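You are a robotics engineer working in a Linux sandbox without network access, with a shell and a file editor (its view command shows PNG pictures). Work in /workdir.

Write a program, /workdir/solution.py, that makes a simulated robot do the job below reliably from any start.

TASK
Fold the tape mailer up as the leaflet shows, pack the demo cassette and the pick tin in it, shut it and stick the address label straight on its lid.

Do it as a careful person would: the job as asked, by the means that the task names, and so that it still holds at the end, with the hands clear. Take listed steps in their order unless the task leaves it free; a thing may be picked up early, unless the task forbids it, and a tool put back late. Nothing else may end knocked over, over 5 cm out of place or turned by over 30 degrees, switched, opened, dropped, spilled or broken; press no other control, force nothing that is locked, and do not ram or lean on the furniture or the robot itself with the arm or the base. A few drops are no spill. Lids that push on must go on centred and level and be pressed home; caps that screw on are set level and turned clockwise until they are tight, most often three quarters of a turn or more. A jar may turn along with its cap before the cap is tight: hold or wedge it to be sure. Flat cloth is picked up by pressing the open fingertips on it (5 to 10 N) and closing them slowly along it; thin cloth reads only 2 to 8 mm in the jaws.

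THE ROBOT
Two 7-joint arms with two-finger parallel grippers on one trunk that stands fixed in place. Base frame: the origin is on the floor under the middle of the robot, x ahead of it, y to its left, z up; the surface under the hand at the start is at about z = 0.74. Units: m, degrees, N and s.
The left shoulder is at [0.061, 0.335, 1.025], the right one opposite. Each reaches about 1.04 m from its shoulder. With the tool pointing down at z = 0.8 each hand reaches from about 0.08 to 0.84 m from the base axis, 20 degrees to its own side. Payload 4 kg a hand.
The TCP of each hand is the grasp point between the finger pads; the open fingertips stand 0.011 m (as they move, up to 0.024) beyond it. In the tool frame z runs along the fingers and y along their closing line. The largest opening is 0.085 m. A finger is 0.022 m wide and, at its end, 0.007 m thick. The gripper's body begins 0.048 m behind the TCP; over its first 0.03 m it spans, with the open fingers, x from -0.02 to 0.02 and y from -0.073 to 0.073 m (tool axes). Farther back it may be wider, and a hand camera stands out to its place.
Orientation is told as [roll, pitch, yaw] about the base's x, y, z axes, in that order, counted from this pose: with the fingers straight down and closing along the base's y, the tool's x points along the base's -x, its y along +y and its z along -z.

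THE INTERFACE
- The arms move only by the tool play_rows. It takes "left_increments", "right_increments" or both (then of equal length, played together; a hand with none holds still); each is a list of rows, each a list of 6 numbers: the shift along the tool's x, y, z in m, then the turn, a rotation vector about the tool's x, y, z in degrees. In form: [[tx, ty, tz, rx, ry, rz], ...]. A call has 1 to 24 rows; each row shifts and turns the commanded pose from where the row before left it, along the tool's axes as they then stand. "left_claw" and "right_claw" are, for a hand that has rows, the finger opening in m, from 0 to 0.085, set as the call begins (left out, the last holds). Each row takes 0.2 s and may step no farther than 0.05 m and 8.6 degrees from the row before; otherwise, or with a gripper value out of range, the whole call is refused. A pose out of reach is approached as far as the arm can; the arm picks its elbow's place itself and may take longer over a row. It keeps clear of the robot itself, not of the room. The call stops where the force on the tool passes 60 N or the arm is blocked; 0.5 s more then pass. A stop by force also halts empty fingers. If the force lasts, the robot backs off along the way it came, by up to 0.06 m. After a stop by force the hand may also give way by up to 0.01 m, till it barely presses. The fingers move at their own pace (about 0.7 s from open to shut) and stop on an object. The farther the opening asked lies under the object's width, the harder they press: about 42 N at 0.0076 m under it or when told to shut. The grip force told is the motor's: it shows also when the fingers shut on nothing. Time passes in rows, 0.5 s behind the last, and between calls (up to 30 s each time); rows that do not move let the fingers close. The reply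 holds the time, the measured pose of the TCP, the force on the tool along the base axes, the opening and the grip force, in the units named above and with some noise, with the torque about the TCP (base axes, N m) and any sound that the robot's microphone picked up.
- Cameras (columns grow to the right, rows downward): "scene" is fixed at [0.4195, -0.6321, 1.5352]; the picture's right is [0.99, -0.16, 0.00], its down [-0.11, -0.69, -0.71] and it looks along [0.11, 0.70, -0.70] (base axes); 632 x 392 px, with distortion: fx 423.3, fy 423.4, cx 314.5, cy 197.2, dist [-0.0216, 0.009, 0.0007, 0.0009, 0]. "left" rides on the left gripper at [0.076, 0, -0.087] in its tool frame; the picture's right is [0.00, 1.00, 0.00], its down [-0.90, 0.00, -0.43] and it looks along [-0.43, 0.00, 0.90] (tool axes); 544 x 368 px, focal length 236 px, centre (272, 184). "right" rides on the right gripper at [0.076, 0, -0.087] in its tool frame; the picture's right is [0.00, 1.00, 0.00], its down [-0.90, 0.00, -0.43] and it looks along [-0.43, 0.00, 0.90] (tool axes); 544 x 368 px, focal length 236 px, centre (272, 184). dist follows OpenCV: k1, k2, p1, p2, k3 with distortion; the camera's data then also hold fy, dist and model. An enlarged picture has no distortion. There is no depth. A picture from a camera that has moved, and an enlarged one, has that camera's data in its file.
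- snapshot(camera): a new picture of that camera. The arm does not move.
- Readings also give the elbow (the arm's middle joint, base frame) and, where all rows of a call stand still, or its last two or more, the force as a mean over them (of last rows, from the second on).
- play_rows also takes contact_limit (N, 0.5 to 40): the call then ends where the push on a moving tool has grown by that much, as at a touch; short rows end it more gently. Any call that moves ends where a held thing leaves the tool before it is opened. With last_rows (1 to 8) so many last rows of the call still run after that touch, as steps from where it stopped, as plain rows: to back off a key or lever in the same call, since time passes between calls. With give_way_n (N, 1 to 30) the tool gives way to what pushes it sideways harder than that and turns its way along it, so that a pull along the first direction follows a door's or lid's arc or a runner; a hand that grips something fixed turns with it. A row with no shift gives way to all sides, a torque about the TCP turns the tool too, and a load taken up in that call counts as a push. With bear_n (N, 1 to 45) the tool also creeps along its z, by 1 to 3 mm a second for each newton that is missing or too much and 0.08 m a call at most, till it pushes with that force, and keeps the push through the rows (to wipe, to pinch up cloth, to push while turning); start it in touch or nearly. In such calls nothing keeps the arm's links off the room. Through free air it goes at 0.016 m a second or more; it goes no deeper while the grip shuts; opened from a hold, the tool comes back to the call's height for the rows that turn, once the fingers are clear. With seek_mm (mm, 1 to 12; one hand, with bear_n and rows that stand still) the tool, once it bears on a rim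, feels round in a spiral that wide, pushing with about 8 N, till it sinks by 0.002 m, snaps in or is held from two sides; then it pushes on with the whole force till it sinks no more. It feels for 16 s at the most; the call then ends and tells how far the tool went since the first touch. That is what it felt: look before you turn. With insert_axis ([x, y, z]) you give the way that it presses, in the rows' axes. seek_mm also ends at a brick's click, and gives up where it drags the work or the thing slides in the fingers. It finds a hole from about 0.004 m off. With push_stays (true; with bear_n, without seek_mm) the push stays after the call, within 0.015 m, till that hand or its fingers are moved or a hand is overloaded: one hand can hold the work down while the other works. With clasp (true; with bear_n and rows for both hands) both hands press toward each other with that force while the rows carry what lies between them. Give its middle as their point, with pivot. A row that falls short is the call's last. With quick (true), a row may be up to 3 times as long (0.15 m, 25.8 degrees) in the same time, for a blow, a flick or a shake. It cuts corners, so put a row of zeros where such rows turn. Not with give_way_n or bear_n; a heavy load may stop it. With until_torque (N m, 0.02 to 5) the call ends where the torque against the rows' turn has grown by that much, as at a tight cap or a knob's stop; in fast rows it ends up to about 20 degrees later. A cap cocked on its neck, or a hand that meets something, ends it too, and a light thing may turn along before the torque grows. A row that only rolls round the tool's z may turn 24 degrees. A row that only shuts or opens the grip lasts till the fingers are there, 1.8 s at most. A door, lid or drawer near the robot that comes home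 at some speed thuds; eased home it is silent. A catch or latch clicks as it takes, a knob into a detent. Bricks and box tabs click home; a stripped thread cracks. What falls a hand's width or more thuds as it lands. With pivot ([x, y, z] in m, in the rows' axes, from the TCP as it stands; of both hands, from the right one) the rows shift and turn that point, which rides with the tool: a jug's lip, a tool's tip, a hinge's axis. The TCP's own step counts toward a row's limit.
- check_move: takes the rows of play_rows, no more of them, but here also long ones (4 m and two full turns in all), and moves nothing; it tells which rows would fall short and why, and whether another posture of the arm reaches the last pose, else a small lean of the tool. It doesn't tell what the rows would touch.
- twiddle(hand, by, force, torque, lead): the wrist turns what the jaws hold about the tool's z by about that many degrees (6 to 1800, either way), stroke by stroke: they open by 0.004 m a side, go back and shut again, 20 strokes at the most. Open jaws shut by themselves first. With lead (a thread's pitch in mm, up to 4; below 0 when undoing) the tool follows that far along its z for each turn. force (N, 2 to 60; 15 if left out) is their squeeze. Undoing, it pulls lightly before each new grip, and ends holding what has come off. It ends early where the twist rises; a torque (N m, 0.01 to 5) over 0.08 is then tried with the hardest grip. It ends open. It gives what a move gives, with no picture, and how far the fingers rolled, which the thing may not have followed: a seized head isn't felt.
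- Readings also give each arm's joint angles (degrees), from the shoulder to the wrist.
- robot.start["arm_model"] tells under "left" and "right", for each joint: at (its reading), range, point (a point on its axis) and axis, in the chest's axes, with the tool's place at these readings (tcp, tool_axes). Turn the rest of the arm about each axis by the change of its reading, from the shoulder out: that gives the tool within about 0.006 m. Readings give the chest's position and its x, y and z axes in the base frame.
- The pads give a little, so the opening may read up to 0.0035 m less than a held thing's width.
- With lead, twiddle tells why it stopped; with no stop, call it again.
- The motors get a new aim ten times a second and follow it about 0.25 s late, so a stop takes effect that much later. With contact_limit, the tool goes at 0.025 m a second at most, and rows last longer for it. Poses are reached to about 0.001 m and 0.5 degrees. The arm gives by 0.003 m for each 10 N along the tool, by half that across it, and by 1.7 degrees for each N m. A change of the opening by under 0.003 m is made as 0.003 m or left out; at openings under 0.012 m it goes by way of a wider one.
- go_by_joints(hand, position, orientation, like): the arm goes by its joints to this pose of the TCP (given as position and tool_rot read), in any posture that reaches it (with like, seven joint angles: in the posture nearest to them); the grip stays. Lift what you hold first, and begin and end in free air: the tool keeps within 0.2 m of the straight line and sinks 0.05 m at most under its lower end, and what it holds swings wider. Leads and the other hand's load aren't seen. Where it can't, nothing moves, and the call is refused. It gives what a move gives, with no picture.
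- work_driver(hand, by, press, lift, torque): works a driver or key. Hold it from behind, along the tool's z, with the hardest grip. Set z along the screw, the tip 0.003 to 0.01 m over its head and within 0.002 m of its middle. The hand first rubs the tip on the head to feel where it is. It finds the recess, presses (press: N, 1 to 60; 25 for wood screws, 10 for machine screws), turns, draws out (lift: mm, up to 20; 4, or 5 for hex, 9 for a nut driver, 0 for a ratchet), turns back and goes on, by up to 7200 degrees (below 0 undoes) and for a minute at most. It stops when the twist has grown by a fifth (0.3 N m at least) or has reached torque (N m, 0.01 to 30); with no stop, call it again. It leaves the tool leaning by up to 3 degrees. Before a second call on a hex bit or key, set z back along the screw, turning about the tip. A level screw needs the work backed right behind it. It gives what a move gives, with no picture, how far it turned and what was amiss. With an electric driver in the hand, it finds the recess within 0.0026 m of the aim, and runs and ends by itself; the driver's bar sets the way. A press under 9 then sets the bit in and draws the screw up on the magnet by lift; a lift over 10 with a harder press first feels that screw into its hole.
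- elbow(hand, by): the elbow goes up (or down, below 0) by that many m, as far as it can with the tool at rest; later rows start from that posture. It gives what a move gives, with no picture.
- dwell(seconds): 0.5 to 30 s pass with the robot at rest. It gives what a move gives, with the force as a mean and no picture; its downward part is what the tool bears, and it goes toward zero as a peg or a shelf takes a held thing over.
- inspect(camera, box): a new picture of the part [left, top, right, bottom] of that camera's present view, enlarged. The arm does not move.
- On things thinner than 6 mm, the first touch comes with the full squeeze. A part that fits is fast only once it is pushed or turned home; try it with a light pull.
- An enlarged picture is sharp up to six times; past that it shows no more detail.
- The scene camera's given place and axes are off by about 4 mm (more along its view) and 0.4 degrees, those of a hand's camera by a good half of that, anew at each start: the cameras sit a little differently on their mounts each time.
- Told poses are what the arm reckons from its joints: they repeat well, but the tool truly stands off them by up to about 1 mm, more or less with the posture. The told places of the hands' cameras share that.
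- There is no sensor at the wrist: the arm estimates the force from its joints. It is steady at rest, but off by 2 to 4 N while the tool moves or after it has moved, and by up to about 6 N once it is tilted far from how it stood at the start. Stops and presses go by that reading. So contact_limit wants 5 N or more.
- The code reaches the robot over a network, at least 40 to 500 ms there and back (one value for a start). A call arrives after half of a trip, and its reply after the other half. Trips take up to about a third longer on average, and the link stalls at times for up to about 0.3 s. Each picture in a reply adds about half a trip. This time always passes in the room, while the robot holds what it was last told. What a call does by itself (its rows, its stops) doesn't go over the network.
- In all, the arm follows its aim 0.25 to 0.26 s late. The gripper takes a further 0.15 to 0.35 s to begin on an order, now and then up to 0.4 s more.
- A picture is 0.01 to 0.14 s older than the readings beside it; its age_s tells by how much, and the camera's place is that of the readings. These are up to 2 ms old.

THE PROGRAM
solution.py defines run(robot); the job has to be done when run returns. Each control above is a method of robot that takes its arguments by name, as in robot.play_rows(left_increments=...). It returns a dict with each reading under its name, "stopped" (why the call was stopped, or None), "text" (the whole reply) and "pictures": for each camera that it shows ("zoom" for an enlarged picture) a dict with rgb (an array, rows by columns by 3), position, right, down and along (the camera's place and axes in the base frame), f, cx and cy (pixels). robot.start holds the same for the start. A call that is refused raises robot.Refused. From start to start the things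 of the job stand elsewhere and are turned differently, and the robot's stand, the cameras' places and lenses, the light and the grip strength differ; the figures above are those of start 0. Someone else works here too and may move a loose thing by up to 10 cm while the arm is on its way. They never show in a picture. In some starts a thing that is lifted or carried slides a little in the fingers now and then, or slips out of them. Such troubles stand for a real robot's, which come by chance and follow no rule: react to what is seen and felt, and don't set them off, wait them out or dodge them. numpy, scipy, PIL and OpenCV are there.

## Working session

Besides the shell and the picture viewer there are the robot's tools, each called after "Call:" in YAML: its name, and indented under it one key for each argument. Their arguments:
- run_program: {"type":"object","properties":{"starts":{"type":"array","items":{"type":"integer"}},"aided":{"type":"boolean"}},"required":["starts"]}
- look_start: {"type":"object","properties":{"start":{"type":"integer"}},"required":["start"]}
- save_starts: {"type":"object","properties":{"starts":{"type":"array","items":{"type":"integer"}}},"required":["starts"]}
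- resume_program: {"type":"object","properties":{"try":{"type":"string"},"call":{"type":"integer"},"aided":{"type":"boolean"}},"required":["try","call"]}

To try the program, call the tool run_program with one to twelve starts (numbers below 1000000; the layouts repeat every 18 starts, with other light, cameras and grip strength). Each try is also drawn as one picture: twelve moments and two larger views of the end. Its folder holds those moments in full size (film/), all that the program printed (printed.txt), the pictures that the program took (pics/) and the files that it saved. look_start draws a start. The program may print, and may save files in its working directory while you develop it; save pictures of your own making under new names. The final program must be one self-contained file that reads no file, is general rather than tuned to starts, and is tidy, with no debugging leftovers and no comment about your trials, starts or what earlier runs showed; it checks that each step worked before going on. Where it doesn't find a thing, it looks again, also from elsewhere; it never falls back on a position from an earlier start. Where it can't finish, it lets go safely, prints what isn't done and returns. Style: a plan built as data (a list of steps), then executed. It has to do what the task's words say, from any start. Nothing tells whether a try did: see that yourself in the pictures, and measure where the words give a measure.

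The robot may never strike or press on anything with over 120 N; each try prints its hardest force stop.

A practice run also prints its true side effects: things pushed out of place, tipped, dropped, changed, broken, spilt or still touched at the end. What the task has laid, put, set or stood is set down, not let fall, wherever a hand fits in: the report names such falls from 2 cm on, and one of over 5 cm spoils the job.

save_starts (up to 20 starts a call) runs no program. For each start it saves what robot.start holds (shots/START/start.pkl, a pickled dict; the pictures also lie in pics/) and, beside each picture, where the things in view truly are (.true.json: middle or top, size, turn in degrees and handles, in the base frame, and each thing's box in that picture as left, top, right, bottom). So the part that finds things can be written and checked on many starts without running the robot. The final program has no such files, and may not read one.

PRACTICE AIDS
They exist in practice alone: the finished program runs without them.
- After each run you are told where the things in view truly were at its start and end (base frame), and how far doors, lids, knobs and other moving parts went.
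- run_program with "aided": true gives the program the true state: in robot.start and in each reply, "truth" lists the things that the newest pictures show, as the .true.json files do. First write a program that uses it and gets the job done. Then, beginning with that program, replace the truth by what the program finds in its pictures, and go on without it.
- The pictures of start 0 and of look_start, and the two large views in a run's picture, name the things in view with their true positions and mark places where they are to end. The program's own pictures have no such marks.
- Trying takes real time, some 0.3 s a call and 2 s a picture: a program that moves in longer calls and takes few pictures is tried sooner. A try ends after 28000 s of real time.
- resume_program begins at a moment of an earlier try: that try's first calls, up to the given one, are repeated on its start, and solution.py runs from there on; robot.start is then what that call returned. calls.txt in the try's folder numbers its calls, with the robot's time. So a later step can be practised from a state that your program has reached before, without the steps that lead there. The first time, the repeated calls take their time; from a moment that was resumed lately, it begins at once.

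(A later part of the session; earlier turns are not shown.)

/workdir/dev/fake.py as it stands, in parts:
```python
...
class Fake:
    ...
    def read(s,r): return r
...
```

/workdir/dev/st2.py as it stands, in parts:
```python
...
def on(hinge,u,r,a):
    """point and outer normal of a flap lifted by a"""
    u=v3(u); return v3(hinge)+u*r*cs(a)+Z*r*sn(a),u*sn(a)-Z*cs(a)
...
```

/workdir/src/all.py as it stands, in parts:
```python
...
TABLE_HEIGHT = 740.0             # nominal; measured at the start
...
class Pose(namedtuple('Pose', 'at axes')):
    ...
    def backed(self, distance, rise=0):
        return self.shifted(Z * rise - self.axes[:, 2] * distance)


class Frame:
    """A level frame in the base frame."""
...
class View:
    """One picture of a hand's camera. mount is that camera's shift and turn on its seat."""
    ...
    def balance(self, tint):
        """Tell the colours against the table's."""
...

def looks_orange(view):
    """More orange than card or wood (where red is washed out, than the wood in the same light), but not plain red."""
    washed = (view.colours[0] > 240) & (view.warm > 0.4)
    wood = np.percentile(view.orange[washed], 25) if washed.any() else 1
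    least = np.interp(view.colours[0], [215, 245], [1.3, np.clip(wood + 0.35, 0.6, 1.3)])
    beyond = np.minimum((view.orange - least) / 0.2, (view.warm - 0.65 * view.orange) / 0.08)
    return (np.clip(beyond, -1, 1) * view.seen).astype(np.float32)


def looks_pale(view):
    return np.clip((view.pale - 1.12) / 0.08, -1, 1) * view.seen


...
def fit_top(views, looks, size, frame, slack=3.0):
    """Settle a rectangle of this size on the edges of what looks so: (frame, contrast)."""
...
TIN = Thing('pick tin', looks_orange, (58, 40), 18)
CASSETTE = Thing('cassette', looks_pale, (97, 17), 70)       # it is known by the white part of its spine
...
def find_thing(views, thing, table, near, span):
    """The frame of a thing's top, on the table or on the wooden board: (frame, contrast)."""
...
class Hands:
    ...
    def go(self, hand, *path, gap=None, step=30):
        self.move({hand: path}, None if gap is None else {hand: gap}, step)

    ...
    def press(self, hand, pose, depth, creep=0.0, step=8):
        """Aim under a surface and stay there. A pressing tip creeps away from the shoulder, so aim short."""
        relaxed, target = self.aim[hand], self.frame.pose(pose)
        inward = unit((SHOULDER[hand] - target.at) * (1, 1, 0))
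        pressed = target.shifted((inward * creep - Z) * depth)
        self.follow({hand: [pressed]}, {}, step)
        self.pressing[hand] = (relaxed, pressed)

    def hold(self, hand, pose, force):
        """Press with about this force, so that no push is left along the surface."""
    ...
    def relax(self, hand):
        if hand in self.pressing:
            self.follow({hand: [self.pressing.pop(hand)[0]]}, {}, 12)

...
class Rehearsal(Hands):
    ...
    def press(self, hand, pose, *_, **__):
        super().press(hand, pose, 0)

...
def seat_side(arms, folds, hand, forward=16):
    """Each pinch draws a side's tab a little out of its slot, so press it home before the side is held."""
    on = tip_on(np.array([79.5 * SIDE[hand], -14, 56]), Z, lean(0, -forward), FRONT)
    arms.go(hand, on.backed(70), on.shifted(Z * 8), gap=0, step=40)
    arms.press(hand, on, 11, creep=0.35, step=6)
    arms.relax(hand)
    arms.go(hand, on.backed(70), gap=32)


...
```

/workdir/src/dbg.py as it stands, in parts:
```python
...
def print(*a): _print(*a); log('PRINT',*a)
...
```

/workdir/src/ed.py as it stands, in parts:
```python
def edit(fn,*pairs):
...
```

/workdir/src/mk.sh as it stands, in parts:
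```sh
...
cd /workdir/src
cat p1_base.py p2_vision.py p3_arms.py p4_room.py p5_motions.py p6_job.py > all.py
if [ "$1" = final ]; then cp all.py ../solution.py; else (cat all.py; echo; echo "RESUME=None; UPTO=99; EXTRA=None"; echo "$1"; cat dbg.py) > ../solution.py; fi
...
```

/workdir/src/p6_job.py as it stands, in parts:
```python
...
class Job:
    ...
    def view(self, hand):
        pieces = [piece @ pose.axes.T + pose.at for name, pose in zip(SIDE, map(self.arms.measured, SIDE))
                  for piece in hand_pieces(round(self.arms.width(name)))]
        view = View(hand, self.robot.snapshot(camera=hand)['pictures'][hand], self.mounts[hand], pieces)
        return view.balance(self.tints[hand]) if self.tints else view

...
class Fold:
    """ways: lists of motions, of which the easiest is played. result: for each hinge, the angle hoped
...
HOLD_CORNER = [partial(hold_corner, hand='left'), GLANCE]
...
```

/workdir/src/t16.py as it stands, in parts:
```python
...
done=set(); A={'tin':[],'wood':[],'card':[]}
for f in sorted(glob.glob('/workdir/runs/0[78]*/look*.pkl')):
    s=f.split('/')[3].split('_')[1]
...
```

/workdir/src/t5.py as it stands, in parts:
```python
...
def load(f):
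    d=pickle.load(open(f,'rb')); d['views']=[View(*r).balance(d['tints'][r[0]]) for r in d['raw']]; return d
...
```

```bash
cd /workdir/src; cat p6_job.py
```

```text
# ------------------------------------------------------------------------------------------ job

SPOTS = np.arange(50, 131, 8), np.arange(400, 760, 12), np.arange(-240, 300, 12)      # yaws, xs, ys
SLIDE_COST = 0.25


class Job:
    """What is known of the table and the mailer, and the ways to find out more."""

    def __init__(self, robot):
        self.robot, self.arms = robot, Arms(robot)
        self.mounts = {hand: np.zeros(6) for hand in SIDE}
        self.folds = dict.fromkeys(HINGES, 0.0)
        self.tints, self.things, self.ratings, self.views, self.locked_sides = {}, {}, {}, [], set()
        self.mailer = self.room = self.label_grip = None
        self.survey_shifts = itertools.cycle([(0, 0), (40, 70), (0, -40)])

    def view(self, hand):
        pieces = [piece @ pose.axes.T + pose.at for name, pose in zip(SIDE, map(self.arms.measured, SIDE))
                  for piece in hand_pieces(round(self.arms.width(name)))]
        view = View(hand, self.robot.snapshot(camera=hand)['pictures'][hand], self.mounts[hand], pieces)
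        return view.balance(self.tints[hand]) if self.tints else view

    def views_from(self, poses, frame=BASE):
        """Take the hands to these poses in free air, and take a picture with each."""
        self.arms.frame = frame
        self.arms.move({hand: [pose, pose] for hand, pose in poses.items()}, dict.fromkeys(poses, 0), 45)
        self.arms.take_stock(poses)
        self.arms.frame = self.mailer
        return [self.view(hand) for hand in poses]

    def views_of_mailer(self, back):
        yaw = self.mailer.yaw if self.faces_robot() else 90
        return self.views_from({hand: lookout(hand, back) for hand in SIDE}, Frame(*self.mailer.origin, yaw))

    def faces_robot(self):
        return abs(wrap(self.mailer.yaw - 90)) < 45

    def believe(self, values):
        self.mailer, self.folds = unpack(values)
        self.arms.frame = self.mailer

    def spread(self, shift, changed=()):
        return np.array([shift, shift, 0.01, shift / 2] + [10 if hinge in changed else 3 if self.folds[hinge] > 10 else 1.5
                                                           for hinge in HINGES])

    def look(self, hoped=None):
        """Find the mailer and its folds again; hoped tells the folds that may have changed."""
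        hoped, self.views, fits = hoped or {}, [], []
        folding = [(4 + HINGES.index(hinge), np.arange(-10, 121, 8) - angle) for hinge, angle in hoped.items()]
        nudged = [(0, (-6, -4, -2, 2, 4, 6)), (1, (-6, -4, -2, 2, 4, 6)), (3, (-4, -2, 2, 4))]
        bent = [(4 + k, (-12, -8, -4, 4, 8, 12)) for k, hinge in enumerate(HINGES) if self.folds[hinge] > 10]
        moved = [(0, np.arange(-112, 113, 8)), (1, np.arange(-112, 113, 8)), (3, np.arange(-32, 33, 4))]
        for back in (10, 90, -60):
            self.views += self.views_of_mailer(back)
            if hoped and len(self.views) < 4:
                continue
            for options in (folding[:1] + nudged, nudged + bent, 3 * moved + nudged):
                start = cover_card(self.views, pack(self.mailer, {**self.folds, **hoped}), options + folding)
                fits.append(fit_mailer(self.views, start, self.spread(10, hoped)))
                if fits[-1].agreeing > 0.6:
                    return self.believe(fits[-1].values)
        best = max(fits, key=lambda fit: fit.agreeing)
        if best.agreeing < 0.45:
            raise Failed('the mailer was not made out')
        self.believe(best.values)

    def glance(self):
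        """See how a holding hand has shifted the mailer, without moving."""
        before = pack(self.mailer, self.folds)
        values, agreeing = fit_mailer([self.view(hand) for hand in SIDE], before, self.spread(3))
        if agreeing < 0.4 or np.linalg.norm(values[:2] - before[:2]) > 8:
            raise Failed('the mailer is not where it was')
        self.believe(values)

    def locate(self, thing, hand):
        """Look down on a thing where it was last seen, and from higher up if it is not there."""
        (x, y, _), yaw = self.things[thing].origin, self.things[thing].yaw
        for height, span in ((195, 125), (300, 250)):
            views = []
            for aside in (-40, 40):
                views += self.views_from({hand: tip_at((x - 50, y + aside, self.room.table + height), lean(-20), X)})
            top, contrast = find_thing(views, thing, self.room.table, (x, y), span)
            if contrast > 0.28:
                self.things[thing] = Frame(*top.origin, yaw + wrap(2 * (top.yaw - yaw)) / 2)
                return self.things[thing]
        raise Failed(f'the {thing.name} was not found')

    def withdraw(self, all_hands=False):
        """Let go, the holding hand last; a hand that the other one blocks tries again after it."""
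        arms = self.arms
        blocked = []
        for hand in sorted(SIDE, key=lambda hand: hand in arms.pressing):
            if hand in arms.pressing or hand in arms.gripping or (all_hands and arms.aim[hand].at[2] < TABLE_HEIGHT + 215):
                try:
                    arms.let_go(hand)
                except Failed:
                    blocked.append(hand)
        for hand in blocked:
            arms.let_go(hand)

    def play(self, motions):
        self.arms.frame = self.mailer
        for motion in motions:
            if motion is GLANCE:
                self.glance()
            else:
                motion(self.arms, self.folds)

    def cost(self, rehearsal):
        (x, y, _), yaw = self.mailer.origin, self.mailer.yaw
        return self.room.costs(rehearsal, [yaw], [x], [y]).item()

    def easiest(self, ways):
        """Of several lists of motions, the one that keeps farthest from every limit where the mailer lies."""
        if len(ways) == 1:
            return ways[0]
        start = {hand: self.mailer.local(pose) for hand, pose in self.arms.aim.items()}
        alone = {motion: self.cost(Rehearsal([motion], self.folds, start)) for motion in filter(callable, set().union(*ways))}
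        costs = np.array([sum(alone.get(motion, 0) for motion in way) for way in ways])
        tried = set()
        while (best := int(np.argmin(costs))) not in tried:
            tried.add(best)
            together = Rehearsal(ways[best], self.folds, start)
            costs[best] += dread(together.apart() - 8, 8) + dread(together.abreast(self.mailer) - 100, 40)
        return ways[best]

    def rehearse(self, steps):
        """Rate every spot on the table for each of these steps."""
        folds = dict(self.folds)
        for step in steps:
            rehearsals = [Rehearsal(way, folds, {hand: lookout(hand) for hand in SIDE}) for way in step.ways]
            costs = np.min([self.room.costs(rehearsal, *SPOTS) for rehearsal in rehearsals], axis=0)
            self.ratings[step] = rehearsals, costs + ((SPOTS[0] - 90) / 120)[:, None, None] ** 2
            folds.update({hinge: hoped for hinge, (hoped, _) in step.result.items()})

    def make_room(self, step):
        """Slide the mailer to the best spot for this step and those that follow, if that is worth it."""
        steps = PLAN[PLAN.index(step):]
        self.rehearse(steps[:1] if self.ratings else steps)
        ahead, here, elsewhere = 0, 0, 0
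        for later in reversed(steps):
            rehearsals, costs = self.ratings[later]
            ahead = costs + np.minimum(ahead, elsewhere)
            here = min(map(self.cost, rehearsals)) + min(here, elsewhere)
            elsewhere = ahead.min() + SLIDE_COST if later.slide else np.inf
        if here > elsewhere or not self.faces_robot():
            yaw, x, y = (grid[k] for grid, k in zip(SPOTS, np.unravel_index(np.argmin(ahead), ahead.shape)))
            self.slide(Frame(x, y, self.room.table, yaw))

    def slide(self, goal):
        """Draw the mailer over the table by a wall, with a new grip where the arm's reach ends."""
        arms = self.arms
        for _ in range(4):
            grips = [side_wall_grip(hand) for hand in SIDE if hand in self.locked_sides] or front_wall_grips(self.folds)
            held = grips[0].way_in[-1]
            cloud = underside(np.vstack([mailer_rims(BASE, self.folds)[0], hand_cloud(0) @ held.axes.T + held.at]), 14)
            path = self.room.route(self.mailer, goal, cloud, held.at)

            def in_reach(grip):
                margins = np.minimum.accumulate([ease(grip.hand, frame.pose(grip.way_in[-1])) for frame in path])
                return np.sum(margins > 0), min(margins[-1], 60) - 200 * grip.way_in[-1].axes[2, 2]

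            grip = max(grips, key=in_reach)
            path, idle = path[:max(in_reach(grip)[0], 2)], OTHER[grip.hand]
            aside = SIDE[idle] * (max(SIDE[idle] * frame.origin[1] for frame in path) + 300)
            arms.frame = BASE
            arms.go(idle, tip_at((430, aside, self.room.table + 240), Z, X), step=45)
            arms.frame = self.mailer
            if self.locked_sides:
                seat_side(arms, self.folds, grip.hand)
            take(arms, grip)
            arms.frame = BASE
            arms.go(grip.hand, *[frame.pose(grip.way_in[-1].shifted(Z * 0.6)) for frame in path[1:]], step=22)
            self.believe(pack(path[-1], self.folds))
            arms.go(grip.hand, *[grip.way_in[-1]] * 3, *grip.way_in[-2::-1], gap=grip.gap, step=40)
            self.look()
            if np.linalg.norm(self.mailer.origin - goal.origin) < 12 and abs(wrap(self.mailer.yaw - goal.yaw)) < 8:
                return
        raise Failed('the mailer could not be slid into place')


# ---------------------------------------------------------------------------------------- steps
# A step has a name, an attempt at it, and a check that looks whether it is done.

class Survey:
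    name = 'find the things on the table'

    def attempt(self, job):
        joints = {hand: job.arms.reading[f'{hand}_joint angles'][6] for hand in SIDE}
        wound = {hand: -SIDE[hand] * np.sign(joint) * (abs(joint) > 90) for hand, joint in joints.items()}
        views, (ahead, apart) = [], next(job.survey_shifts)
        for x, y, azimuth, leaning in ((400, 230, 172, 0), (430, 200, 90, 0), (440, 170, 0, 0), (600, 330, 0, -25)):
            views += job.views_from({hand: tip_at((x + ahead, (y + apart) * s, TABLE_HEIGHT + 320), lean(leaning), level(wound[hand] * azimuth))
                                     for hand, s in SIDE.items()})
        job.tints = {hand: table_tint([view for view in views if view.hand == hand]) for hand in SIDE}
        views = [view.balance(job.tints[view.hand]) for view in views]
        job.mailer = find_flat(views, looks_like_card, [panel.outline for panel in PANELS.values()], [TABLE_HEIGHT],
                               ((330, 820), (-350, 400)), 5, range(0, 360, 4))[0]
        views += job.views_of_mailer(10)
        values, agreeing = fit_mailer(views, pack(job.mailer, job.folds), np.array([20, 20, 3, 10] + [0.3] * len(HINGES)), job.mounts)
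        if agreeing < 0.6:
            raise Failed('the flat mailer was not found')
        job.believe(values)
        table = job.mailer.origin[2]

        def find(thing, near, span):
            top, contrast = find_thing(views, thing, table, near, span)
            if contrast < 0.22:
                raise Failed(f'the {thing.name} was not found')
            return top

        tin = find(TIN, (600, 0), 520)
        cassette = find(CASSETTE, tin.origin, 170)
        label = facing_feeder(views, find(LABEL, (500, -300), 280))
        job.things = {TIN: tin, CASSETTE: cassette, LABEL: label}
        job.room = Room(views, job.mailer, [(tin, TIN.size), (cassette, (121, 17)), (label, LABEL.size),
                                            (Frame(*label.points(Y * 55), label.yaw), (120, 118))])

    def done(self, job):
        return job.room is not None


def facing_feeder(views, label):
    """The label's frame, turned so that the dark feeder lies toward its y."""
    patch = block((-30, 0, 30), (45, 65, 85), [0])

    def shade(frame):
        return np.median(np.concatenate([sample(view.pale, pixels)[sample(view.seen, pixels) > 0.9] for view in views
                                         for pixels in [view.project(frame.points(patch))]] + [[1]]))

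    return min((Frame(*label.origin, label.yaw + half) for half in (0, 180)), key=shade)


class Fold:
    """ways: lists of motions, of which the easiest is played. result: for each hinge, the angle hoped
    for and the least that will do. slide: whether the mailer can be slid to a better spot first."""

    def __init__(self, name, ways, result, slide=True):
        self.name, self.ways, self.result, self.slide = name, ways, result, slide

    def attempt(self, job):
        if self.slide:
            job.make_room(self)
        job.play(job.easiest(self.ways))

    def done(self, job):
        job.look({hinge: hoped for hinge, (hoped, _) in self.result.items()})
        return all(job.folds[hinge] >= least for hinge, (_, least) in self.result.items())


class RollSide(Fold):
    """A side is fast once its tab has clicked into the base. A click between two calls goes unheard,
    so a side that still stands after it was pressed a second time counts too."""

    def __init__(self, hand, ways):
        self.hand, self.hinges = hand, [f'{hand} {part}' for part in ('outer wall', 'wall top', 'inner wall')]
        super().__init__(f'roll the {hand} side over its ears', ways, dict(zip(self.hinges, ((90, 82), (89, 0), (91, 0)))))

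    def attempt(self, job):
        job.arms.clicked = False
        super().attempt(job)

    def done(self, job):
        outer = self.hinges[0]
        stood = job.folds[outer] > 82
        if not job.arms.clicked:
            job.look(dict(zip(self.hinges, (52, 41, 68))))
        if (job.arms.clicked or job.folds[outer] > 82) and super().done(job) and (job.arms.clicked or stood):
            job.locked_sides.add(self.hand)
        return self.hand in job.locked_sides


def shows(job, looks, size, frame):
    """The share of a level patch that looks so in the newest pictures."""
    patch = frame.points(block(*(np.linspace(-half, half, 9) for half in np.divide(size, 2)), [0]))
    return (sum(sample((looks(view) > 0) * view.seen, view.project(patch)).sum() for view in job.views)
            / max(sum(sample(view.seen, view.project(patch)).sum() for view in job.views), 1))


class Pack:
    """Take a thing from above and lay it in the tray."""

    hand, slide, result = 'left', True, {}

    def attempt(self, job):
        arms = job.arms
        job.make_room(self)
        hindered = None
        for _ in range(5):
            top = job.locate(self.thing, self.hand)
            grasp, width = max(self.grasps(top), key=lambda option: min(ease(self.hand, option[0]), 80)
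                               - option[1] / 2 - 60 * (option[1] == hindered))
            arms.frame = BASE
            high, opening = grasp.shifted(Z * (job.room.table + 205 - grasp.at[2])), min(85, width + 33)
            arms.go(self.hand, high, *[grasp.shifted(Z * 45)] * 2, gap=opening, step=40)
            if self.is_at(job.view(self.hand), top):
                arms.go(self.hand, grasp, step=15)
                try:
                    arms.pinch(self.hand, width - 4, width + 3)
                    break
                except Failed:
                    hindered = width
                    arms.jaws(self.hand, opening)
            arms.go(self.hand, grasp.shifted(Z * 45), high)
        else:
            raise Failed(f'the {self.thing.name} could not be gripped')
        arms.go(self.hand, grasp.shifted(Z * 8), grasp.shifted(Z * 20), high)
        arms.expect_width(self.hand, width - 4, width + 3)
        try:
            job.play(job.easiest(self.ways))
        except Failed:
            if self.hand in arms.gripping and arms.width(self.hand) > 10:
                arms.go(self.hand, arms.here(self.hand).shifted(Z * (high.at[2] - arms.aim[self.hand].at[2])))
                arms.frame = BASE
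                arms.go(self.hand, high, grasp.shifted(Z * 20))
                arms.go(self.hand, grasp, step=8)
            raise

    def done(self, job):
        job.look()
        return self.is_inside(job)


class PackCassette(Pack):
    name, thing = 'pack the cassette', CASSETTE
    ways = [[partial(lay_cassette, hand='left', camera=camera)] for camera in (-X, X)]

    def grasps(self, top):
        return [(top.pose(tip_at(-13 * Z, Z, camera, 17)), 17) for camera in (X, -X)]

    def is_at(self, view, top):
        return outlined(view, CASSETTE.size, top) > 0.87

    def is_inside(self, job):
        return shows(job, lambda view: -view.card, (70, 40), Frame(*job.mailer.points((0, 8, 20)), job.mailer.yaw)) > 0.4


class PackTin(Pack):
    name, thing = 'pack the pick tin', TIN
    ways = [[partial(lay_tin, hand='left')]]

    def grasps(self, top):
        return [(top.pose(tip_at(-12 * Z, tilted(level(azimuth), 12), level(azimuth), width)), width)
                for azimuth, width in ((0, 40), (90, 58), (180, 40), (270, 58))]

    def is_at(self, view, top):
        now, contrast = fit_top([view], looks_orange, TIN.size, top, 0.3)
        return contrast > 0.3 and np.linalg.norm(now.origin - top.origin) < 7

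    def is_inside(self, job):
        return shows(job, looks_orange, (40, 40), Frame(*job.mailer.points((0, 2, 38)), job.mailer.yaw)) > 0.3


class StickLabel:
    name, hand, slide, result = 'stick the label on', 'right', False, {}
    ways = [[partial(lay_label, hand='right', grip=label_grip(-8)), partial(press_label, hand='left')]]

    def attempt(self, job):
        if not (job.label_grip and self.measure(job)):
            feeder = job.arms.frame = job.locate(LABEL, self.hand)
            job.label_grip = max(map(label_grip, (-8, -20, -32)), key=lambda grip: min(ease(self.hand, feeder.pose(grip)), 130))
            peel_label(job.arms, self.hand, job.label_grip)
            if not self.measure(job):
                raise Failed('the label is not in the fingers')
        job.play([partial(lay_label, hand=self.hand, grip=job.label_grip), partial(press_label, hand=OTHER[self.hand])])

    def measure(self, job):
        """Hold the label over the lid and see from straight above how it lies in the fingers."""
        held = LABEL_PLACE.pose(job.label_grip).shifted(Z * 75)
        job.arms.frame = job.mailer
        job.arms.go(self.hand, held, gap=0)
        view, = job.views_from({OTHER[self.hand]: tip_at((30, 66, 210), Z, FRONT)}, job.mailer)
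        job.arms.go(OTHER[self.hand], lookout(OTHER[self.hand]))
        label = plain_top(view, LABEL.size, self.place(job, 72))
        if label:
            job.label_grip = Frame(*label.origin[:2], self.place(job, 75).origin[2], label.yaw).local(job.mailer.pose(held))
        return label

    def place(self, job, rise=0):
        return Frame(*job.mailer.points(LABEL_PLACE.origin + Z * rise), job.mailer.yaw + LABEL_PLACE.yaw)

    def done(self, job):
        job.look()
        label, contrast = fit_top(job.views, lambda view: -view.card, LABEL.size, self.place(job), 1)
        return contrast > 0.4 and abs(wrap(label.yaw - self.place(job).yaw)) < 5


# ----------------------------------------------------------------------------------------- plan

def front_wall_ways(motion, behind, force):
    """The blank lies at any angle, so either hand may work on any part of the wall, and the other may lean any way behind it."""
    ways = []
    for hand in SIDE:
        holds = {x: [partial(hold_down, hand=OTHER[hand], spot=(x, behind), up=tilted(level(azimuth), 40),
                             camera=level(azimuth + turned), force=force)
                     for azimuth in range(15, 166, 25) for turned in (90, 0, -90)] for x in (-45, 0, 45)}
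        for x, camera in itertools.product((-62, -24, 24, 62), (X, -X)):
            work = [partial(hover, hand=hand, flap=front_flap(x, camera)), GLANCE, partial(motion, hand=hand, flap=front_flap(x, camera))]
            ways += [[hold] + work for spot in holds if abs(spot - x) < 30 for hold in holds[spot]]
    return ways


def lifting_the_back(hand):
    s = SIDE[hand]
    return [partial(hold_down, hand=OTHER[hand], spot=(-24 * s, 168), up=lean(-40 * s, -12), force=28),
            partial(hover, hand=hand, flap=tuck_flap(hand)), GLANCE, partial(lift_back_wall, hand=hand)]


def creasing_the_back(hand):
    return [partial(hold_side, hand=OTHER[hand]), partial(crease_back_wall, hand=hand)]


def side_steps(hand, hold):
    ears = [hold, GLANCE] + [partial(fold_ear, hand=hand, wall=wall) for wall in ('front', 'back')]
    roll = [hold, GLANCE] + [partial(motion, hand=hand) for motion in (square_walls, roll_side, click_side)]
    return [Fold(f'turn the {hand} ears in', [ears], {f'{hand} {wall} ear': (81, 60) for wall in ('front', 'back')}),
            RollSide(hand, [roll])]


def wing_step(hand):
    motions = [partial(hold_side_wall, hand=OTHER[hand]), GLANCE, partial(fold_wing, hand=hand)]
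    return Fold(f'turn the {hand} wing in', [motions], {f'{hand} wing': (86, 67)})


HOLD_CORNER = [partial(hold_corner, hand='left'), GLANCE]

PLAN = [
    Survey(),
    Fold('lift the front wall', front_wall_ways(pry_front_wall, 0, 30), {'front': (42, 28)}, slide=False),
    Fold('stand the front wall up', front_wall_ways(crease_front_wall, 34, 20), {'front': (86, 82)}, slide=False),
    Fold('lift the back wall', list(map(lifting_the_back, SIDE)), {'back': (38, 18), 'tuck': (55, -20), 'lid': (3, -20)}),
    Fold('stand the back wall up', list(map(creasing_the_back, SIDE)), {'back': (86, 80), 'tuck': (25, -20), 'lid': (0, -20)}),
    *side_steps('left', partial(hold_down, hand='right', spot=(-20, -8), up=lean(-38, -10))),
    *side_steps('right', partial(hold_side_wall, hand='left', forward=24)),
    PackCassette(),
    PackTin(),
    wing_step('left'),
    wing_step('right'),
    Fold('bend the tuck flap', [[partial(seat_side, hand='left'), *HOLD_CORNER, partial(fold_tuck, hand='right')]], {'tuck': (66, 55)}),
    Fold('shut the lid', [[*HOLD_CORNER, partial(close_lid, hand='right'), partial(press_lid, hand='right')]],
         {'lid': (90, 80), 'tuck': (88, 0)}),
    StickLabel(),
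]
ATTEMPTS = 3


def carry_out(job, step):
    for _ in range(ATTEMPTS):
        try:
            for hand in SIDE:
                job.arms.turn_shoulder_forward(hand)
            step.attempt(job)
            job.withdraw()
        except Failed as trouble:
            print(f'{step.name}: {trouble}')
            job.withdraw(all_hands=True)
        if step.done(job):
            return
    raise Failed(f'it did not work in {ATTEMPTS} attempts')


def run(robot):
    job = Job(robot)
    for k, step in enumerate(PLAN):
        try:
            carry_out(job, step)
        except (Failed, robot.Refused) as trouble:
            with contextlib.suppress(Failed, robot.Refused):
                job.withdraw(all_hands=True)
            print(f'Gave up ({trouble}). Not done:', '; '.join(left.name for left in PLAN[k:]))
            return
    print('The mailer is folded, packed, shut and labelled.')
```

```bash
cd /workdir/src; cat dbg.py; cat ed.py; cat ../dev/S; cat t22.py; cat x0.py
```

```text
# ---- practice-only logging
import pickle, time, traceback, sys
np.set_printoptions(precision=1,suppress=True,linewidth=200)
_log=open('log.txt','w'); _T0=time.time(); _S={'calls':0,'truth':{},'fresh':{},'pics':[],'n':0}
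_print=print; _jl=open('joints.txt','w')
def log(*a): _log.write(' '.join(str(x) for x in a)+'\n'); _log.flush()
def print(*a): _print(*a); log('PRINT',*a)
def _short(h): return h.replace('left ','L').replace('right ','R').replace(' wall','').replace('wall ','').replace(' ear','E')
def _true_folds():
    out={}
    for n,t in _S['fresh'].items():
        if 'now' in t:
            n=n[12:]; n=n.replace('right ','@').replace('left ','right ').replace('@','left ').replace('lid wing','wing')
            out[{'front wall':'front','back wall':'back','tuck flap':'tuck'}.get(n,n)]=t['now']
    return out
class _Robot:
    def __init__(s,r): s.r=r; s.Refused=r.Refused; s.start=r.start
    def __getattr__(s,name):
        f=getattr(s.r,name)
        def call(**k):
            rep=f(**k); _S['calls']+=1
            if rep.get('pictures'):
                for t in rep.get('truth') or []: _S['truth'][t['name']]=t; _S['fresh'][t['name']]=t
            if 'left_elbow' in rep and name=='play_rows':
                c=[]
                for h in SIDE:
                    ax=Rotation.from_euler('xyz',rep[h+'_tool_rot'],degrees=True).as_matrix()*(-1,1,-1); t=np.array(rep[h+'_position'])*1000; w=t-ax[:,2]*WRIST
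                    c.append(np.vstack([np.linspace(np.array(rep[h+'_elbow'])*1000,w,30),np.linspace(w,t-ax[:,2]*140,15)]))
                d=spatial.distance.cdist(*c)
                if d.min()<150:
                    fr=sys._getframe()
                    while fr.f_code.co_name in('call','follow','move','go','jaws','pinch','press','relax','hold','_hd'): fr=fr.f_back
                    log('   ARMS %.0f'%d.min(),*np.unravel_index(d.argmin(),d.shape),fr.f_code.co_name)
            if name=='elbow': log('   ELBOW',k,np.array(_S['last'][k['hand']+'_elbow'])*1000,np.array(rep[k['hand']+'_elbow'])*1000,(np.array(rep[k['hand']+'_position'])-_S['last'][k['hand']+'_position'])*1000,rep['stopped'])
            if 'left_elbow' in rep: _S['last']=rep
            if 'left_elbow' in rep and name!='snapshot':
                fr=sys._getframe()
                while fr.f_code.co_name in('call','follow','move','go','jaws','pinch','press','relax','hold','_hd'): fr=fr.f_back
                _jl.write('%d %s %s %s\n'%(_S['calls'],name,fr.f_code.co_name,' '.join('%.0f'%v for h in SIDE for v in [*rep[h+'_joint angles'],*np.array(rep[h+'_elbow'])*1000,*np.array(rep[h+'_position'])*1000]))); _jl.flush()
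            for l in rep['text'].split('\n'):
                if l.startswith(('stopped','heard')) or 'out of reach' in l: log('   TEXT',_S['calls'],l[:170])
            return rep
        return call
_View_init=View.__init__
def _vi(s,hand,picture,mount,hidden_by): _View_init(s,hand,picture,mount,hidden_by); s.raw=(hand,picture,mount.copy(),hidden_by)
View.__init__=_vi
_fit=fit_mailer
def fit_mailer(views,values,spread,mounts=None):
    r=_fit(views,values,spread,mounts); _S['fit']=(views,values,spread,r); return r
def _report(job,tag,before,arg):
    views,start,spread,(v,q)=_S['fit']; v=pack(job.mailer,job.folds); fr,folds=unpack(v); m=_S['fresh'].get('tape mailer'); tf=_true_folds(); _S['n']+=1
    err='' if m is None else 'err %s %.1f'%((fr.origin[:2]-np.array(m['centre'][:2])*1000)@fr.axes[:2,:2],wrap(fr.yaw-m['yaw']))
    log('  %s#%d c%d q%.2f'%(tag,_S['n'],_S['calls'],q),'(%.0f %.0f %.0f)'%(*fr.origin[:2],wrap(fr.yaw)),err,' '.join('%s=%.0f/%s'%(_short(h),folds[h],'%.0f'%tf[h] if h in tf else '?') for h in HINGES if (arg and h in arg) or (h in tf and abs(tf[h]-folds[h])>2.5) or (tag=='look' and h in('front','back') and folds[h]>5)))
    pickle.dump(dict(tag=tag,raw=[w.raw for w in views],tints=job.tints,before=before,hoped=arg,start=start,spread=spread,values=v,truth=dict(_S['fresh']),tf=tf),open('look%03d.pkl'%_S['n'],'wb')); _S['fresh']={}
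def _wrap_look(name):
    f=getattr(Job,name)
    def g(job,*a):
        before=pack(job.mailer,job.folds); _S['fresh']={}
        try: return f(job,*a)
        finally:
            if 'fit' in _S: _report(job,name,before,a[0] if a else None)
    setattr(Job,name,g)
_wrap_look('look'); _wrap_look('glance')
_slide=Job.slide
def _sl(job,goal): log('  slide to',goal.origin,goal.yaw); return _slide(job,goal)
Job.slide=_sl
_play=Job.play
def _pl(job,motions):
    log('  play c%d cost %.2f'%(_S['calls'],job.cost(Rehearsal(motions,job.folds,{h:job.mailer.local(p) for h,p in job.arms.aim.items()})))); return _play(job,motions)
Job.play=_pl
_hold=Hands.hold
def _hd(s,h,pose,depth):
    f0=s.force(h); _hold(s,h,pose,depth)
    if isinstance(s,Arms): log('   hold',h[0],'F',(s.force(h)-f0)@s.frame.axes,'aim off',(s.aim[h].at-s.frame.pose(pose).at)@s.frame.axes)
Hands.hold=_hd
_give=Arms.give
def _gv(s,h): g=_give(s,h); log('   give',h[0],g); return g
Arms.give=_gv
_ew=Arms.expect_width
def _ew2(s,h,a,b): log('   width',h,'%.1f'%s.width(h)); return _ew(s,h,a,b)
Arms.expect_width=_ew2
_find=find_thing
def find_thing(views,thing,table,near,span):
    top,c=_find(views,thing,table,near,span); t=_S['truth'].get({'cassette':'demo cassette'}.get(thing.name,thing.name)); _S['n']+=1
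    log('  find#%d'%_S['n'],thing.name,'%.2f'%c,top.origin,'%.0f'%top.yaw,'' if t is None else 'err %s %.1f'%((top.origin-np.r_[t['centre'][:2],t['foot_top_z'][1]]*1000)@top.axes,wrap(2*(top.yaw-t['yaw']))/2))
    if len(views)<5: pickle.dump(dict(raw=[w.raw for w in views],thing=thing.name,table=table,near=near,span=span,truth=t,tints=_S['job'].tints),open('find%03d.pkl'%_S['n'],'wb'))
    return top,c
_ft=fit_top
def fit_top(views,looks,size,frame,slack=3.0):
    top,c=_ft(views,looks,size,frame,slack)
    if sys._getframe(1).f_code.co_name!='find_thing' and 'job' in _S:
        _S['n']+=1; log('  top#%d'%_S['n'],'%.2f'%c,(top.origin-frame.origin)@frame.axes,'%.1f'%(top.yaw-frame.yaw))
        pickle.dump(dict(raw=[w.raw for w in views],size=size,frame=(*frame.origin,frame.yaw),tints=_S['job'].tints),open('top%03d.pkl'%_S['n'],'wb'))
    return top,c
_shows=shows
def shows(*a): r=_shows(*a); log('  shows %.2f'%r); return r
_carry=carry_out
def carry_out(job,step):
    k=_PLAN.index(step); _S['job']=job
    if k==0 and RESUME is None: _S['fit']=None; del _S['fit']
    if k>UPTO: raise Failed('practice stop')
    if RESUME is not None and not _S.get('resumed'):
        _S['resumed']=1; st=pickle.load(open('/workdir/runs/%s/state%02d.pkl'%RESUME,'rb')); _S['calls']=st['calls']; _S['n']=st['n']
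        for h in SIDE: job.mounts[h][:]=st['mounts'][h]
        job.tints=st['tints']; job.believe(st['values']); job.things={t:Frame(*v) for t,v in zip((TIN,CASSETTE,LABEL),st['things'])}
        job.room=Room.__new__(Room); job.room.__dict__.update(pickle.load(open(_S.setdefault('room',st['room'] if st['room'][0]=='/' else '/workdir/runs/%s/room.pkl'%RESUME[0]),'rb')))
        job.arms.aim={h:Pose(*p) for h,p in st['aim'].items()}; job.locked_sides={h for h in SIDE if job.folds[h+' outer wall']>75}
    if job.room is not None:
        import os
        if 'room' not in _S: _S['room']='room.pkl'; pickle.dump({**job.room.__dict__,'distance':job.room.distance.astype(np.float16)},open('room.pkl','wb'))
        pickle.dump(dict(calls=_S['calls'],n=_S['n'],mounts=job.mounts,tints=job.tints,values=pack(job.mailer,job.folds),things=[(*job.things[t].origin,job.things[t].yaw) for t in(TIN,CASSETTE,LABEL)],room=_S['room'],aim={h:tuple(p) for h,p in job.arms.aim.items()}),open('state%02d.pkl'%k,'wb'))
    log('STEP',k,step.name,'call',_S['calls'],'t=%.0f/%.0f'%(job.arms.reading['time_s'],time.time()-_T0))
    _carry(job,step)
    if k==0: _report(job,'survey',None,None); log('  edge',job.room.edge,'table %.1f'%job.room.table)
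_run=run; _PLAN=list(PLAN)
def run(robot):
    global PLAN,RESUME,UPTO
    r=_Robot(robot)
    if RESUME is not None:
        if 'left_position' not in r.start: r.start=robot.dwell(seconds=.5)
        if isinstance(RESUME,list): RESUME=min(RESUME,key=lambda c:sum(np.linalg.norm(p[0]-np.array(r.start[h+'_position'])*1000) for h,p in pickle.load(open('/workdir/runs/%s/state%02d.pkl'%c,'rb'))['aim'].items()))
        if UPTO is None: UPTO=RESUME[1]
        PLAN=_PLAN[RESUME[1]:]
    try: _run(r)
    except Exception: log(traceback.format_exc()); raise
    log('END call',_S['calls'],'real %.0f'%(time.time()-_T0))
def edit(fn,*pairs):
    s=open(fn).read()
    for a,b in pairs:
        if isinstance(a,tuple):
            i=s.index(a[0]); j=s.index(a[1],i) if a[1] else len(s); s=s[:i]+b+s[j:]
        else:
            assert a in s,(fn,a); s=s.replace(a,b)
    open(fn,'w').write(s)
#!/bin/bash
# short logs: S [runno] [start]
n=$(ls -td /workdir/runs/*|head -1|xargs basename|cut -d_ -f1)
for d in $(ls -dv /workdir/runs/${1:-$n}_start${2:-*}); do echo "== $(basename $d)"; python3 - $d/log.txt <<'P'
import sys,re
out=''
for l in open(sys.argv[1]):
    l=re.sub(' +',' ',l.strip()).replace('[ ','[').replace(' ]',']')
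    if l.startswith('STEP'): w=l.split(); out+='\n%s@%s'%(w[1],w[-2]); continue
    if l.startswith('give'): out+=' g'+l[7:] if '-v' in sys.argv else ''; continue
    if l.startswith(('glance','width','hold','survey','ARMS')): continue
    if l.startswith(('shows','edge')) or l.startswith('top') and float(l.split()[1])>.6: continue
    if l.startswith('play'): c=float(l.split()[-1]); out+=' COST%.1f'%c if c>.6 else ''; continue
    if l.startswith('look'):
        q=float(re.search(r' q([\d.]+)',l)[1]); f=[x for x in re.findall(r'\S+=\S+',l) if not re.search('top|inner',x) and not(re.search(r'E=-?[012]/',x))]
        f=[x for x in f if not re.match(r'[LR]\w+E=\d+/(8[4-9]|9.)',x)]
        f=[x for x in f if not re.match(r'(front|back)=(7[3-9]|8.|9[012])',x)]
        if f or q<.7: out+=' <'+('q%.2f '%q if q<.7 else '')+' '.join(x.replace('/?','') for x in f)+'>'
        continue
    if l.startswith('slide'): out+=' >'+str([round(float(x)) for x in re.findall(r'-?[\d.]+',l)][:2]+[round(float(l.split()[-1]))]); continue
    if l.startswith('TEXT'): out+=' '+('click' if 'heard: click' in l else 'left-tool' if 'held thing' in l else '!'+l[5:130]); continue
    if l.startswith('find'): out+=' '+re.sub(r'#\d+ (pick |address )?','-',re.sub(r'\[[^]]*\] -?\d+ err','',l)); continue
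    out+=' | '+l[:110]
print(out.strip())
P
done
# margins of the tin in saved surveys
import sys,pickle,glob,os
exec(open('/workdir/src/all.py').read())
def maps(ev,size,cell=3):
    out=[]
    radius=int(np.hypot(*size)/2/cell)+5
    for yaw in range(0,180,12):
        inside=np.zeros((2*radius+1,)*2,np.uint8); c=rectangle(*size)@Frame(0,0,0,yaw).axes[:2,:2].T/cell+radius
        cv2.fillConvexPoly(inside,np.round(c[:,::-1]*8).astype(np.int32),1,shift=3); ring=ndimage.binary_dilation(inside,iterations=4)&(inside==0)
        out.append(cv2.filter2D(ev,-1,(inside/inside.sum()-ring/ring.sum()).astype(np.float32)/2))
    return np.max(out,0)
def local(view,more=.25,soft=.15,mm=150):
    wooden=((view.warm>.25)&(view.seen>0)).astype(np.float32); n=int(view.focal*mm/(view.centre[2]-TABLE_HEIGHT))
    wood=cv2.blur(np.minimum(view.orange,1.1)*wooden,(n,n))/(cv2.blur(wooden,(n,n))+1e-3)
    share=np.clip((view.colours[0]-215)/30,0,1)
    least=1.3+share*(np.clip(wood+more,.4,1.3)-1.3)
    beyond=np.minimum((view.orange-least)/soft,(view.warm-.65*view.orange)/.08)
    return (np.clip(beyond,-1,1)*view.seen).astype(np.float32)
if __name__=='__main__':
  run=sys.argv[1]; d=pickle.load(open(run+'/look004.pkl','rb'))
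  mt=pickle.load(open(run+'/state01.pkl','rb'))['mounts']; views=[View(r[0],r[1],mt[r[0]],r[3]).balance(d['tints'][r[0]]) for r in d['raw']]; o=run[14:].replace('_start','/')
  t=d['truth'].get('pick tin')
  if t:
    xs,ys=np.arange(80,1120,3.),np.arange(-520,620,3.); near=np.hypot(*np.meshgrid(xs-t['centre'][0]*1000,ys-t['centre'][1]*1000,indexing='ij')); z=769
    for lk in(looks_orange,local,lambda v:local(v,.15,.1)):
        ev,S=mean_from_above(views,lk,xs,ys,z); ev[S<.9]=-1
        m=maps(ev,TIN.size); o+=' | %.2f %.2f'%(m[near<12].max(),m[near>50].max())
    print(o,flush=True)
def probe(arms,hand,tag,hinges=('front',),cam=None,save=False):
    if isinstance(arms,Rehearsal): return
    _S['fresh']={}
    for c in ([cam] if cam else SIDE):
        r=arms.robot.snapshot(camera=c); im=r['pictures'][c]['rgb']
    tf=_true_folds(); m=_S['fresh'].get('tape mailer'); out=[]
    for h in ([hand] if hand else SIDE):
        q=arms.measured(h); tip=(q.at+q.axes[:,2]*tip_length(arms.width(h))-arms.frame.origin)@arms.frame.axes
        out+=[h[0],tip,'F',np.round(arms.force(h)@arms.frame.axes).astype(int),'w%.1f'%arms.width(h)]
    log(*[' '.join(str(x).split()) for x in ['P',tag,*out,[round(tf[h]) if h in tf else '?' for h in hinges],'' if m is None else ((np.array(m['centre'])*1000-arms.frame.origin)@arms.frame.axes)[:2]]])
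```

```bash
cd /workdir/src; cat > /tmp/e.py <<'E'
from ed import edit
edit('p5_motions.py',
('''    arms.press(hand, on, 11, creep=0.35, step=6)
    arms.relax(hand)
    arms.go(hand, on.backed(70), gap=32)''','''    arms.hold(hand, on, 25)
    arms.relax(hand)
    arms.go(hand, on.backed(70), gap=32)'''))
edit('p6_job.py',
('''    Fold('shut the lid', [[*HOLD_CORNER, partial(close_lid, hand='right'), partial(press_lid, hand='right')]],
''','''    Fold('shut the lid', [HOLD_CORNER + [partial(motion, hand='right') for motion in (close_lid, press_lid, seat_side)]],
'''))
edit('p2_vision.py',
(('def looks_orange(view):','def looks_pale'),'''def looks_orange(view):
    """More orange than card or wood (where red is washed out, than the wood round about), but not plain red."""
    wooden = ((view.warm > 0.25) * view.seen).astype(np.float32)
    about = (int(view.focal * 150 / (view.centre[2] - TABLE_HEIGHT)),) * 2
    wood = cv2.blur(np.minimum(view.orange, 1.1) * wooden, about) / (cv2.blur(wooden, about) + 0.001)
    washed = np.clip((view.colours[0] - 215) / 30, 0, 1)
    least = 1.3 + washed * (np.clip(wood + 0.25, 0.4, 1.3) - 1.3)
    beyond = np.minimum((view.orange - least) / 0.15, (view.warm - 0.65 * view.orange) / 0.08)
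    return (np.clip(beyond, -1, 1) * view.seen).astype(np.float32)


'''))
E
PYTHONPATH=. python3 /tmp/e.py; cp all.py /tmp/old_all.py; ./mk.sh "UPTO=99"; ls ../runs | tail -30; cat t24.py; cat t23.py; cat t25.py; cat t27.py; nproc; free -g
```

```text
092_start61
093_start52
093_start53
093_start61
094_start46
094_start52
094_start53
094_start55
094_start56
094_start58
094_start59
094_start60
094_start61
094_start62
094_start66
094_start67
095_start67
096_start60
097_start100
097_start103
097_start63
097_start64
097_start69
097_start71
097_start72
097_start77
097_start78
097_start80
097_start84
097_start85
# replay given looks through the present Job.look, all fits printed
exec(open('t5.py').read().split("if __name__")[0])
_f=fit_mailer
def fit_mailer(*a):
    r=_f(*a); print('   %.2f'%r[1],' '.join('%s=%.0f'%(sh(h),v) for h,v in zip(HINGES,r[0][4:]) if v>10)); return r
for f in sys.argv[1:]:
    d=load('/workdir/runs/'+f+'.pkl')
    job=Job.__new__(Job); job.arms=type('A',(),{})(); job.believe(d['before']); vs=list(d['views']); job.views_of_mailer=lambda b:[vs.pop(0),vs.pop(0)] if vs else []
    print(f,d['hoped'],{sh(h):round(v) for h,v in d['tf'].items()}); t=time.time()
    try: job.look(d['hoped'])
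    except Failed: print(f,'FAILED'); continue
    print('%.1fs'%(time.time()-t))
# overlay of a look's fit: green agreeing, red tried and not agreeing
import sys,pickle
exec(open('/workdir/src/all.py').read())
d=pickle.load(open('/workdir/runs/%s/look%03d.pkl'%(sys.argv[1],int(sys.argv[2])),'rb'))
views=[View(*r).balance(d['tints'][r[0]]) for r in d['raw']]; v=d['values']; ims=[]
for w,r in zip(views,d['raw']):
    im=cv2.resize(r[1]['rgb'][:,:,::-1],None,fx=1.2,fy=1.2)
    ch,faces,across,edges,tried=match_edges(w,v,3); P,_,N=mailer_rims(*unpack(v)); px=w.project(P)
    for p in px: cv2.circle(im,tuple(np.clip(np.round((p+.5)*1.2),-9,2000).astype(int).tolist()),0,(255,0,0))
    e=np.sum((w.project(P[ch]+N[ch]*faces[:,None])-edges)*across,1)
    for p,x in zip(edges,e): cv2.circle(im,tuple(np.round((p+.5)*1.2).astype(int).tolist()),1,(0,200,0) if abs(x)<1.2 else (0,0,255),-1)
    cv2.putText(im,'%d/%d/%d'%((abs(e)<1.2).sum(),len(e),tried),(5,20),0,.6,(0,0,255)); ims.append(im)
n=int(sys.argv[3]) if len(sys.argv)>3 else 4
cv2.imwrite('/tmp/a.png',np.vstack([np.hstack(ims[i:i+2]) for i in range(0,min(n,len(ims)),2)]))
# joint tin + cassette margins in saved surveys
import sys,pickle,glob,time
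exec(open('/workdir/src/all.py').read())
f=sys.argv[1]; d=pickle.load(open(f,'rb'))
views=[View(*r).balance(d['tints'][r[0]]) for r in d['raw']]; table=d['values'][2]; t0=time.time()
tins=sorted((find_thing(views,TIN,table,near,130) for near in itertools.product((350,600,850),range(-375,400,250))),key=lambda found:-found[1])
t=d['truth'].get('pick tin'); c=d['truth'].get('demo cassette'); o=f[14:26]
for tin,a in tins[:3]:
    cas,b=find_thing(views,CASSETTE,table,tin.origin,170)
    o+=' | %s %.2f+%.2f'%('?' if not t else 'T' if np.linalg.norm(tin.origin[:2]-np.array(t['centre'][:2])*1000)<10 else 'f',a,b)+('' if not c else 'T' if np.linalg.norm(cas.origin[:2]-np.array(c['centre'][:2])*1000)<15 else 'f')
print(o,'%.0fs'%(time.time()-t0))
# teal peak in saved surveys
import sys,pickle,os
exec(open('/workdir/src/all.py').read())
run=sys.argv[1]; d=pickle.load(open(run+'/look004.pkl','rb'))
if not os.path.exists(run+'/state01.pkl'): sys.exit()
mt=pickle.load(open(run+'/state01.pkl','rb'))['mounts']; views=[View(r[0],r[1],mt[r[0]],r[3]).balance(d['tints'][r[0]]) for r in d['raw']]
t=d['truth'].get('demo cassette'); table=d['values'][2]
if not t: sys.exit()
def teal(v): return (np.clip(np.minimum(-v.orange-.7,-v.warm*2.2-.5)/.3,0,1)*v.seen).astype(np.float32)
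xs,ys=np.arange(250,950,3.),np.arange(-600,620,3.); near=np.hypot(*np.meshgrid(xs-t['centre'][0]*1000,ys-t['centre'][1]*1000,indexing='ij'))
o=run[14:]
ev,S=mean_from_above(views,teal,xs,ys,table+62); m=ndimage.gaussian_filter(ev*np.minimum(S,3)/3,6)
k=np.unravel_index(np.where(near>110,m,-9).argmax(),m.shape); top=np.unravel_index(m.argmax(),m.shape)
o+=' d%.0f %.2f vs %.2f (%d %d)'%(near[top],m[near<50].max(),m[k],xs[k[0]],ys[k[1]])
c,a=find_thing(views,CASSETTE,table,(xs[top[0]],ys[top[1]]),70); o+=' cas %.2f e%.0f'%(a,np.linalg.norm(c.origin[:2]-np.array(t['centre'][:2])*1000))
n,b=find_thing(views,TIN,table,c.origin,100); tt=d['truth'].get('pick tin'); o+=' tin %.2f e%.0f'%(b,np.linalg.norm(n.origin[:2]-np.array(tt['centre'][:2])*1000) if tt else -1)
print(o)
2
               total        used        free      shared  buff/cache   available
Mem:               3           0           2           0           1           3
Swap:              0           0           0
```

```bash
cd /workdir/src; cat > t28.py <<'E'
# replay survey finds and close finds with present code
import sys,pickle,glob,os
exec(open('/workdir/src/all.py').read())
run=sys.argv[1]; o=run[14:].replace('_start','/')
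if not os.path.exists(run+'/state01.pkl'): sys.exit()
mt=pickle.load(open(run+'/state01.pkl','rb'))['mounts']
fs=sorted(glob.glob(run+'/look*.pkl')); d=pickle.load(open(fs[0],'rb'))
if d['tag']!='survey': sys.exit()
views=[View(r[0],r[1],mt[r[0]],r[3]).balance(d['tints'][r[0]]) for r in d['raw']]; table=d['values'][2]
def err(f,t): return -1 if not t else np.linalg.norm(f.origin[:2]-np.array(t['centre'][:2])*1000)
tin,a=find_thing(views,TIN,table,(600,0),520); cas,b=find_thing(views,CASSETTE,table,tin.origin,170)
o+=' tin %.2f e%.0f cas %.2f e%.0f |'%(a,err(tin,d['truth'].get('pick tin')),b,err(cas,d['truth'].get('demo cassette')))
for f in sorted(glob.glob(run+'/find*.pkl')):
    d=pickle.load(open(f,'rb'))
    if d['thing']!='pick tin': continue
    vs=[View(*r).balance(d['tints'][r[0]]) for r in d['raw']]; t,c=find_thing(vs,TIN,d['table'],d['near'],d['span']); o+=' close %.2f e%.1f'%(c,err(t,d['truth']))
for f in sorted(glob.glob(run+'/top*.pkl')):
    d=pickle.load(open(f,'rb'))
    if tuple(d['size'])!=TIN.size: continue
    vs=[View(*r).balance(d['tints'][r[0]]) for r in d['raw']]; fr=Frame(*d['frame']); t,c=fit_top(vs,looks_orange,TIN.size,fr,.3); o+=' top %.2f d%.1f'%(c,np.linalg.norm(t.origin-fr.origin))
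print(o,flush=True)
E
ls -d /workdir/runs/097_* /workdir/runs/094_* /workdir/runs/089_* | xargs -P 2 -n 1 python3 t28.py
```

```text
089/36 tin 0.57 e1 cas 0.59 e5 |
089/37 tin 0.54 e1 cas 0.69 e6 | close 0.78 e0.9 top 0.88 d2.6
089/39 tin 0.44 e1 cas 0.59 e5 |
089/40 tin 0.52 e2 cas 0.73 e5 |
089/43 tin 0.63 e2 cas 0.63 e6 |
089/42 tin 0.55 e0 cas 0.57 e4 | close 0.79 e0.6 close 0.62 e1.0 close 0.78 e0.6 close 0.78 e0.6 top 0.00 d1.6 top 0.80 d2.5 top 0.92 d2.5 top 0.93 d2.5
094/46 tin 0.41 e3 cas 0.44 e5 | close 0.70 e2.9 top 0.72 d4.7
094/52 tin 0.59 e2 cas 0.68 e6 | close 0.78 e1.0 top 0.90 d3.8
094/53 tin 0.52 e2 cas 0.62 e6 |
094/55 tin 0.54 e3 cas 0.69 e5 | close 0.73 e1.2 top 0.90 d2.6
094/56 tin 0.58 e1 cas 0.72 e6 | close 0.81 e2.3 top 0.90 d1.7
094/58 tin 0.54 e0 cas 0.72 e5 | close 0.80 e1.0 top 0.89 d2.2
094/59 tin 0.51 e2 cas 0.72 e6 | close 0.76 e0.3 top 0.91 d2.7
094/60 tin 0.53 e2 cas 0.55 e5 | close 0.73 e2.6 top 0.89 d4.3
094/61 tin 0.61 e1 cas 0.71 e6 | close 0.82 e0.5 top 0.92 d3.1
094/62 tin 0.50 e2 cas 0.60 e6 | close 0.79 e0.5 top 0.92 d3.5
094/66 tin 0.54 e3 cas 0.70 e7 | close 0.80 e2.9 top 0.94 d3.7
094/67 tin 0.45 e2 cas 0.59 e5 | close 0.81 e0.3 top 0.93 d2.8
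097/100 tin 0.44 e2 cas 0.58 e5 | close 0.81 e0.7 top 0.92 d3.8
097/103 tin 0.41 e2 cas 0.64 e6 | close 0.76 e0.9 top 0.93 d3.1
097/64 tin 0.45 e0 cas 0.60 e6 | close 0.75 e0.8 top 0.89 d3.0
097/63 tin 0.28 e3 cas 0.61 e6 | close 0.27 e250.9 close 0.59 e4.2 top 0.91 d2.2
097/69 tin 0.57 e2 cas 0.57 e3 | close 0.83 e2.5 top 0.85 d2.9
097/71 tin 0.50 e0 cas 0.64 e6 | close 0.75 e1.1 top 0.92 d2.0
097/72 tin 0.59 e2 cas 0.64 e5 | close 0.82 e1.6 top 0.91 d3.5
097/77 tin 0.46 e2 cas 0.62 e6 | close 0.71 e0.5 top 0.78 d2.4
097/78 tin 0.56 e0 cas 0.66 e4 | close 0.80 e1.6 top 0.89 d2.5
097/80 tin 0.46 e4 cas 0.51 e5 | close 0.70 e1.2 top 0.92 d4.6
097/84 tin 0.51 e2 cas 0.68 e5 | close 0.78 e0.8 top 0.92 d3.0
097/85 tin 0.42 e2 cas 0.56 e5 | close 0.80 e1.2 top 0.91 d2.4
```

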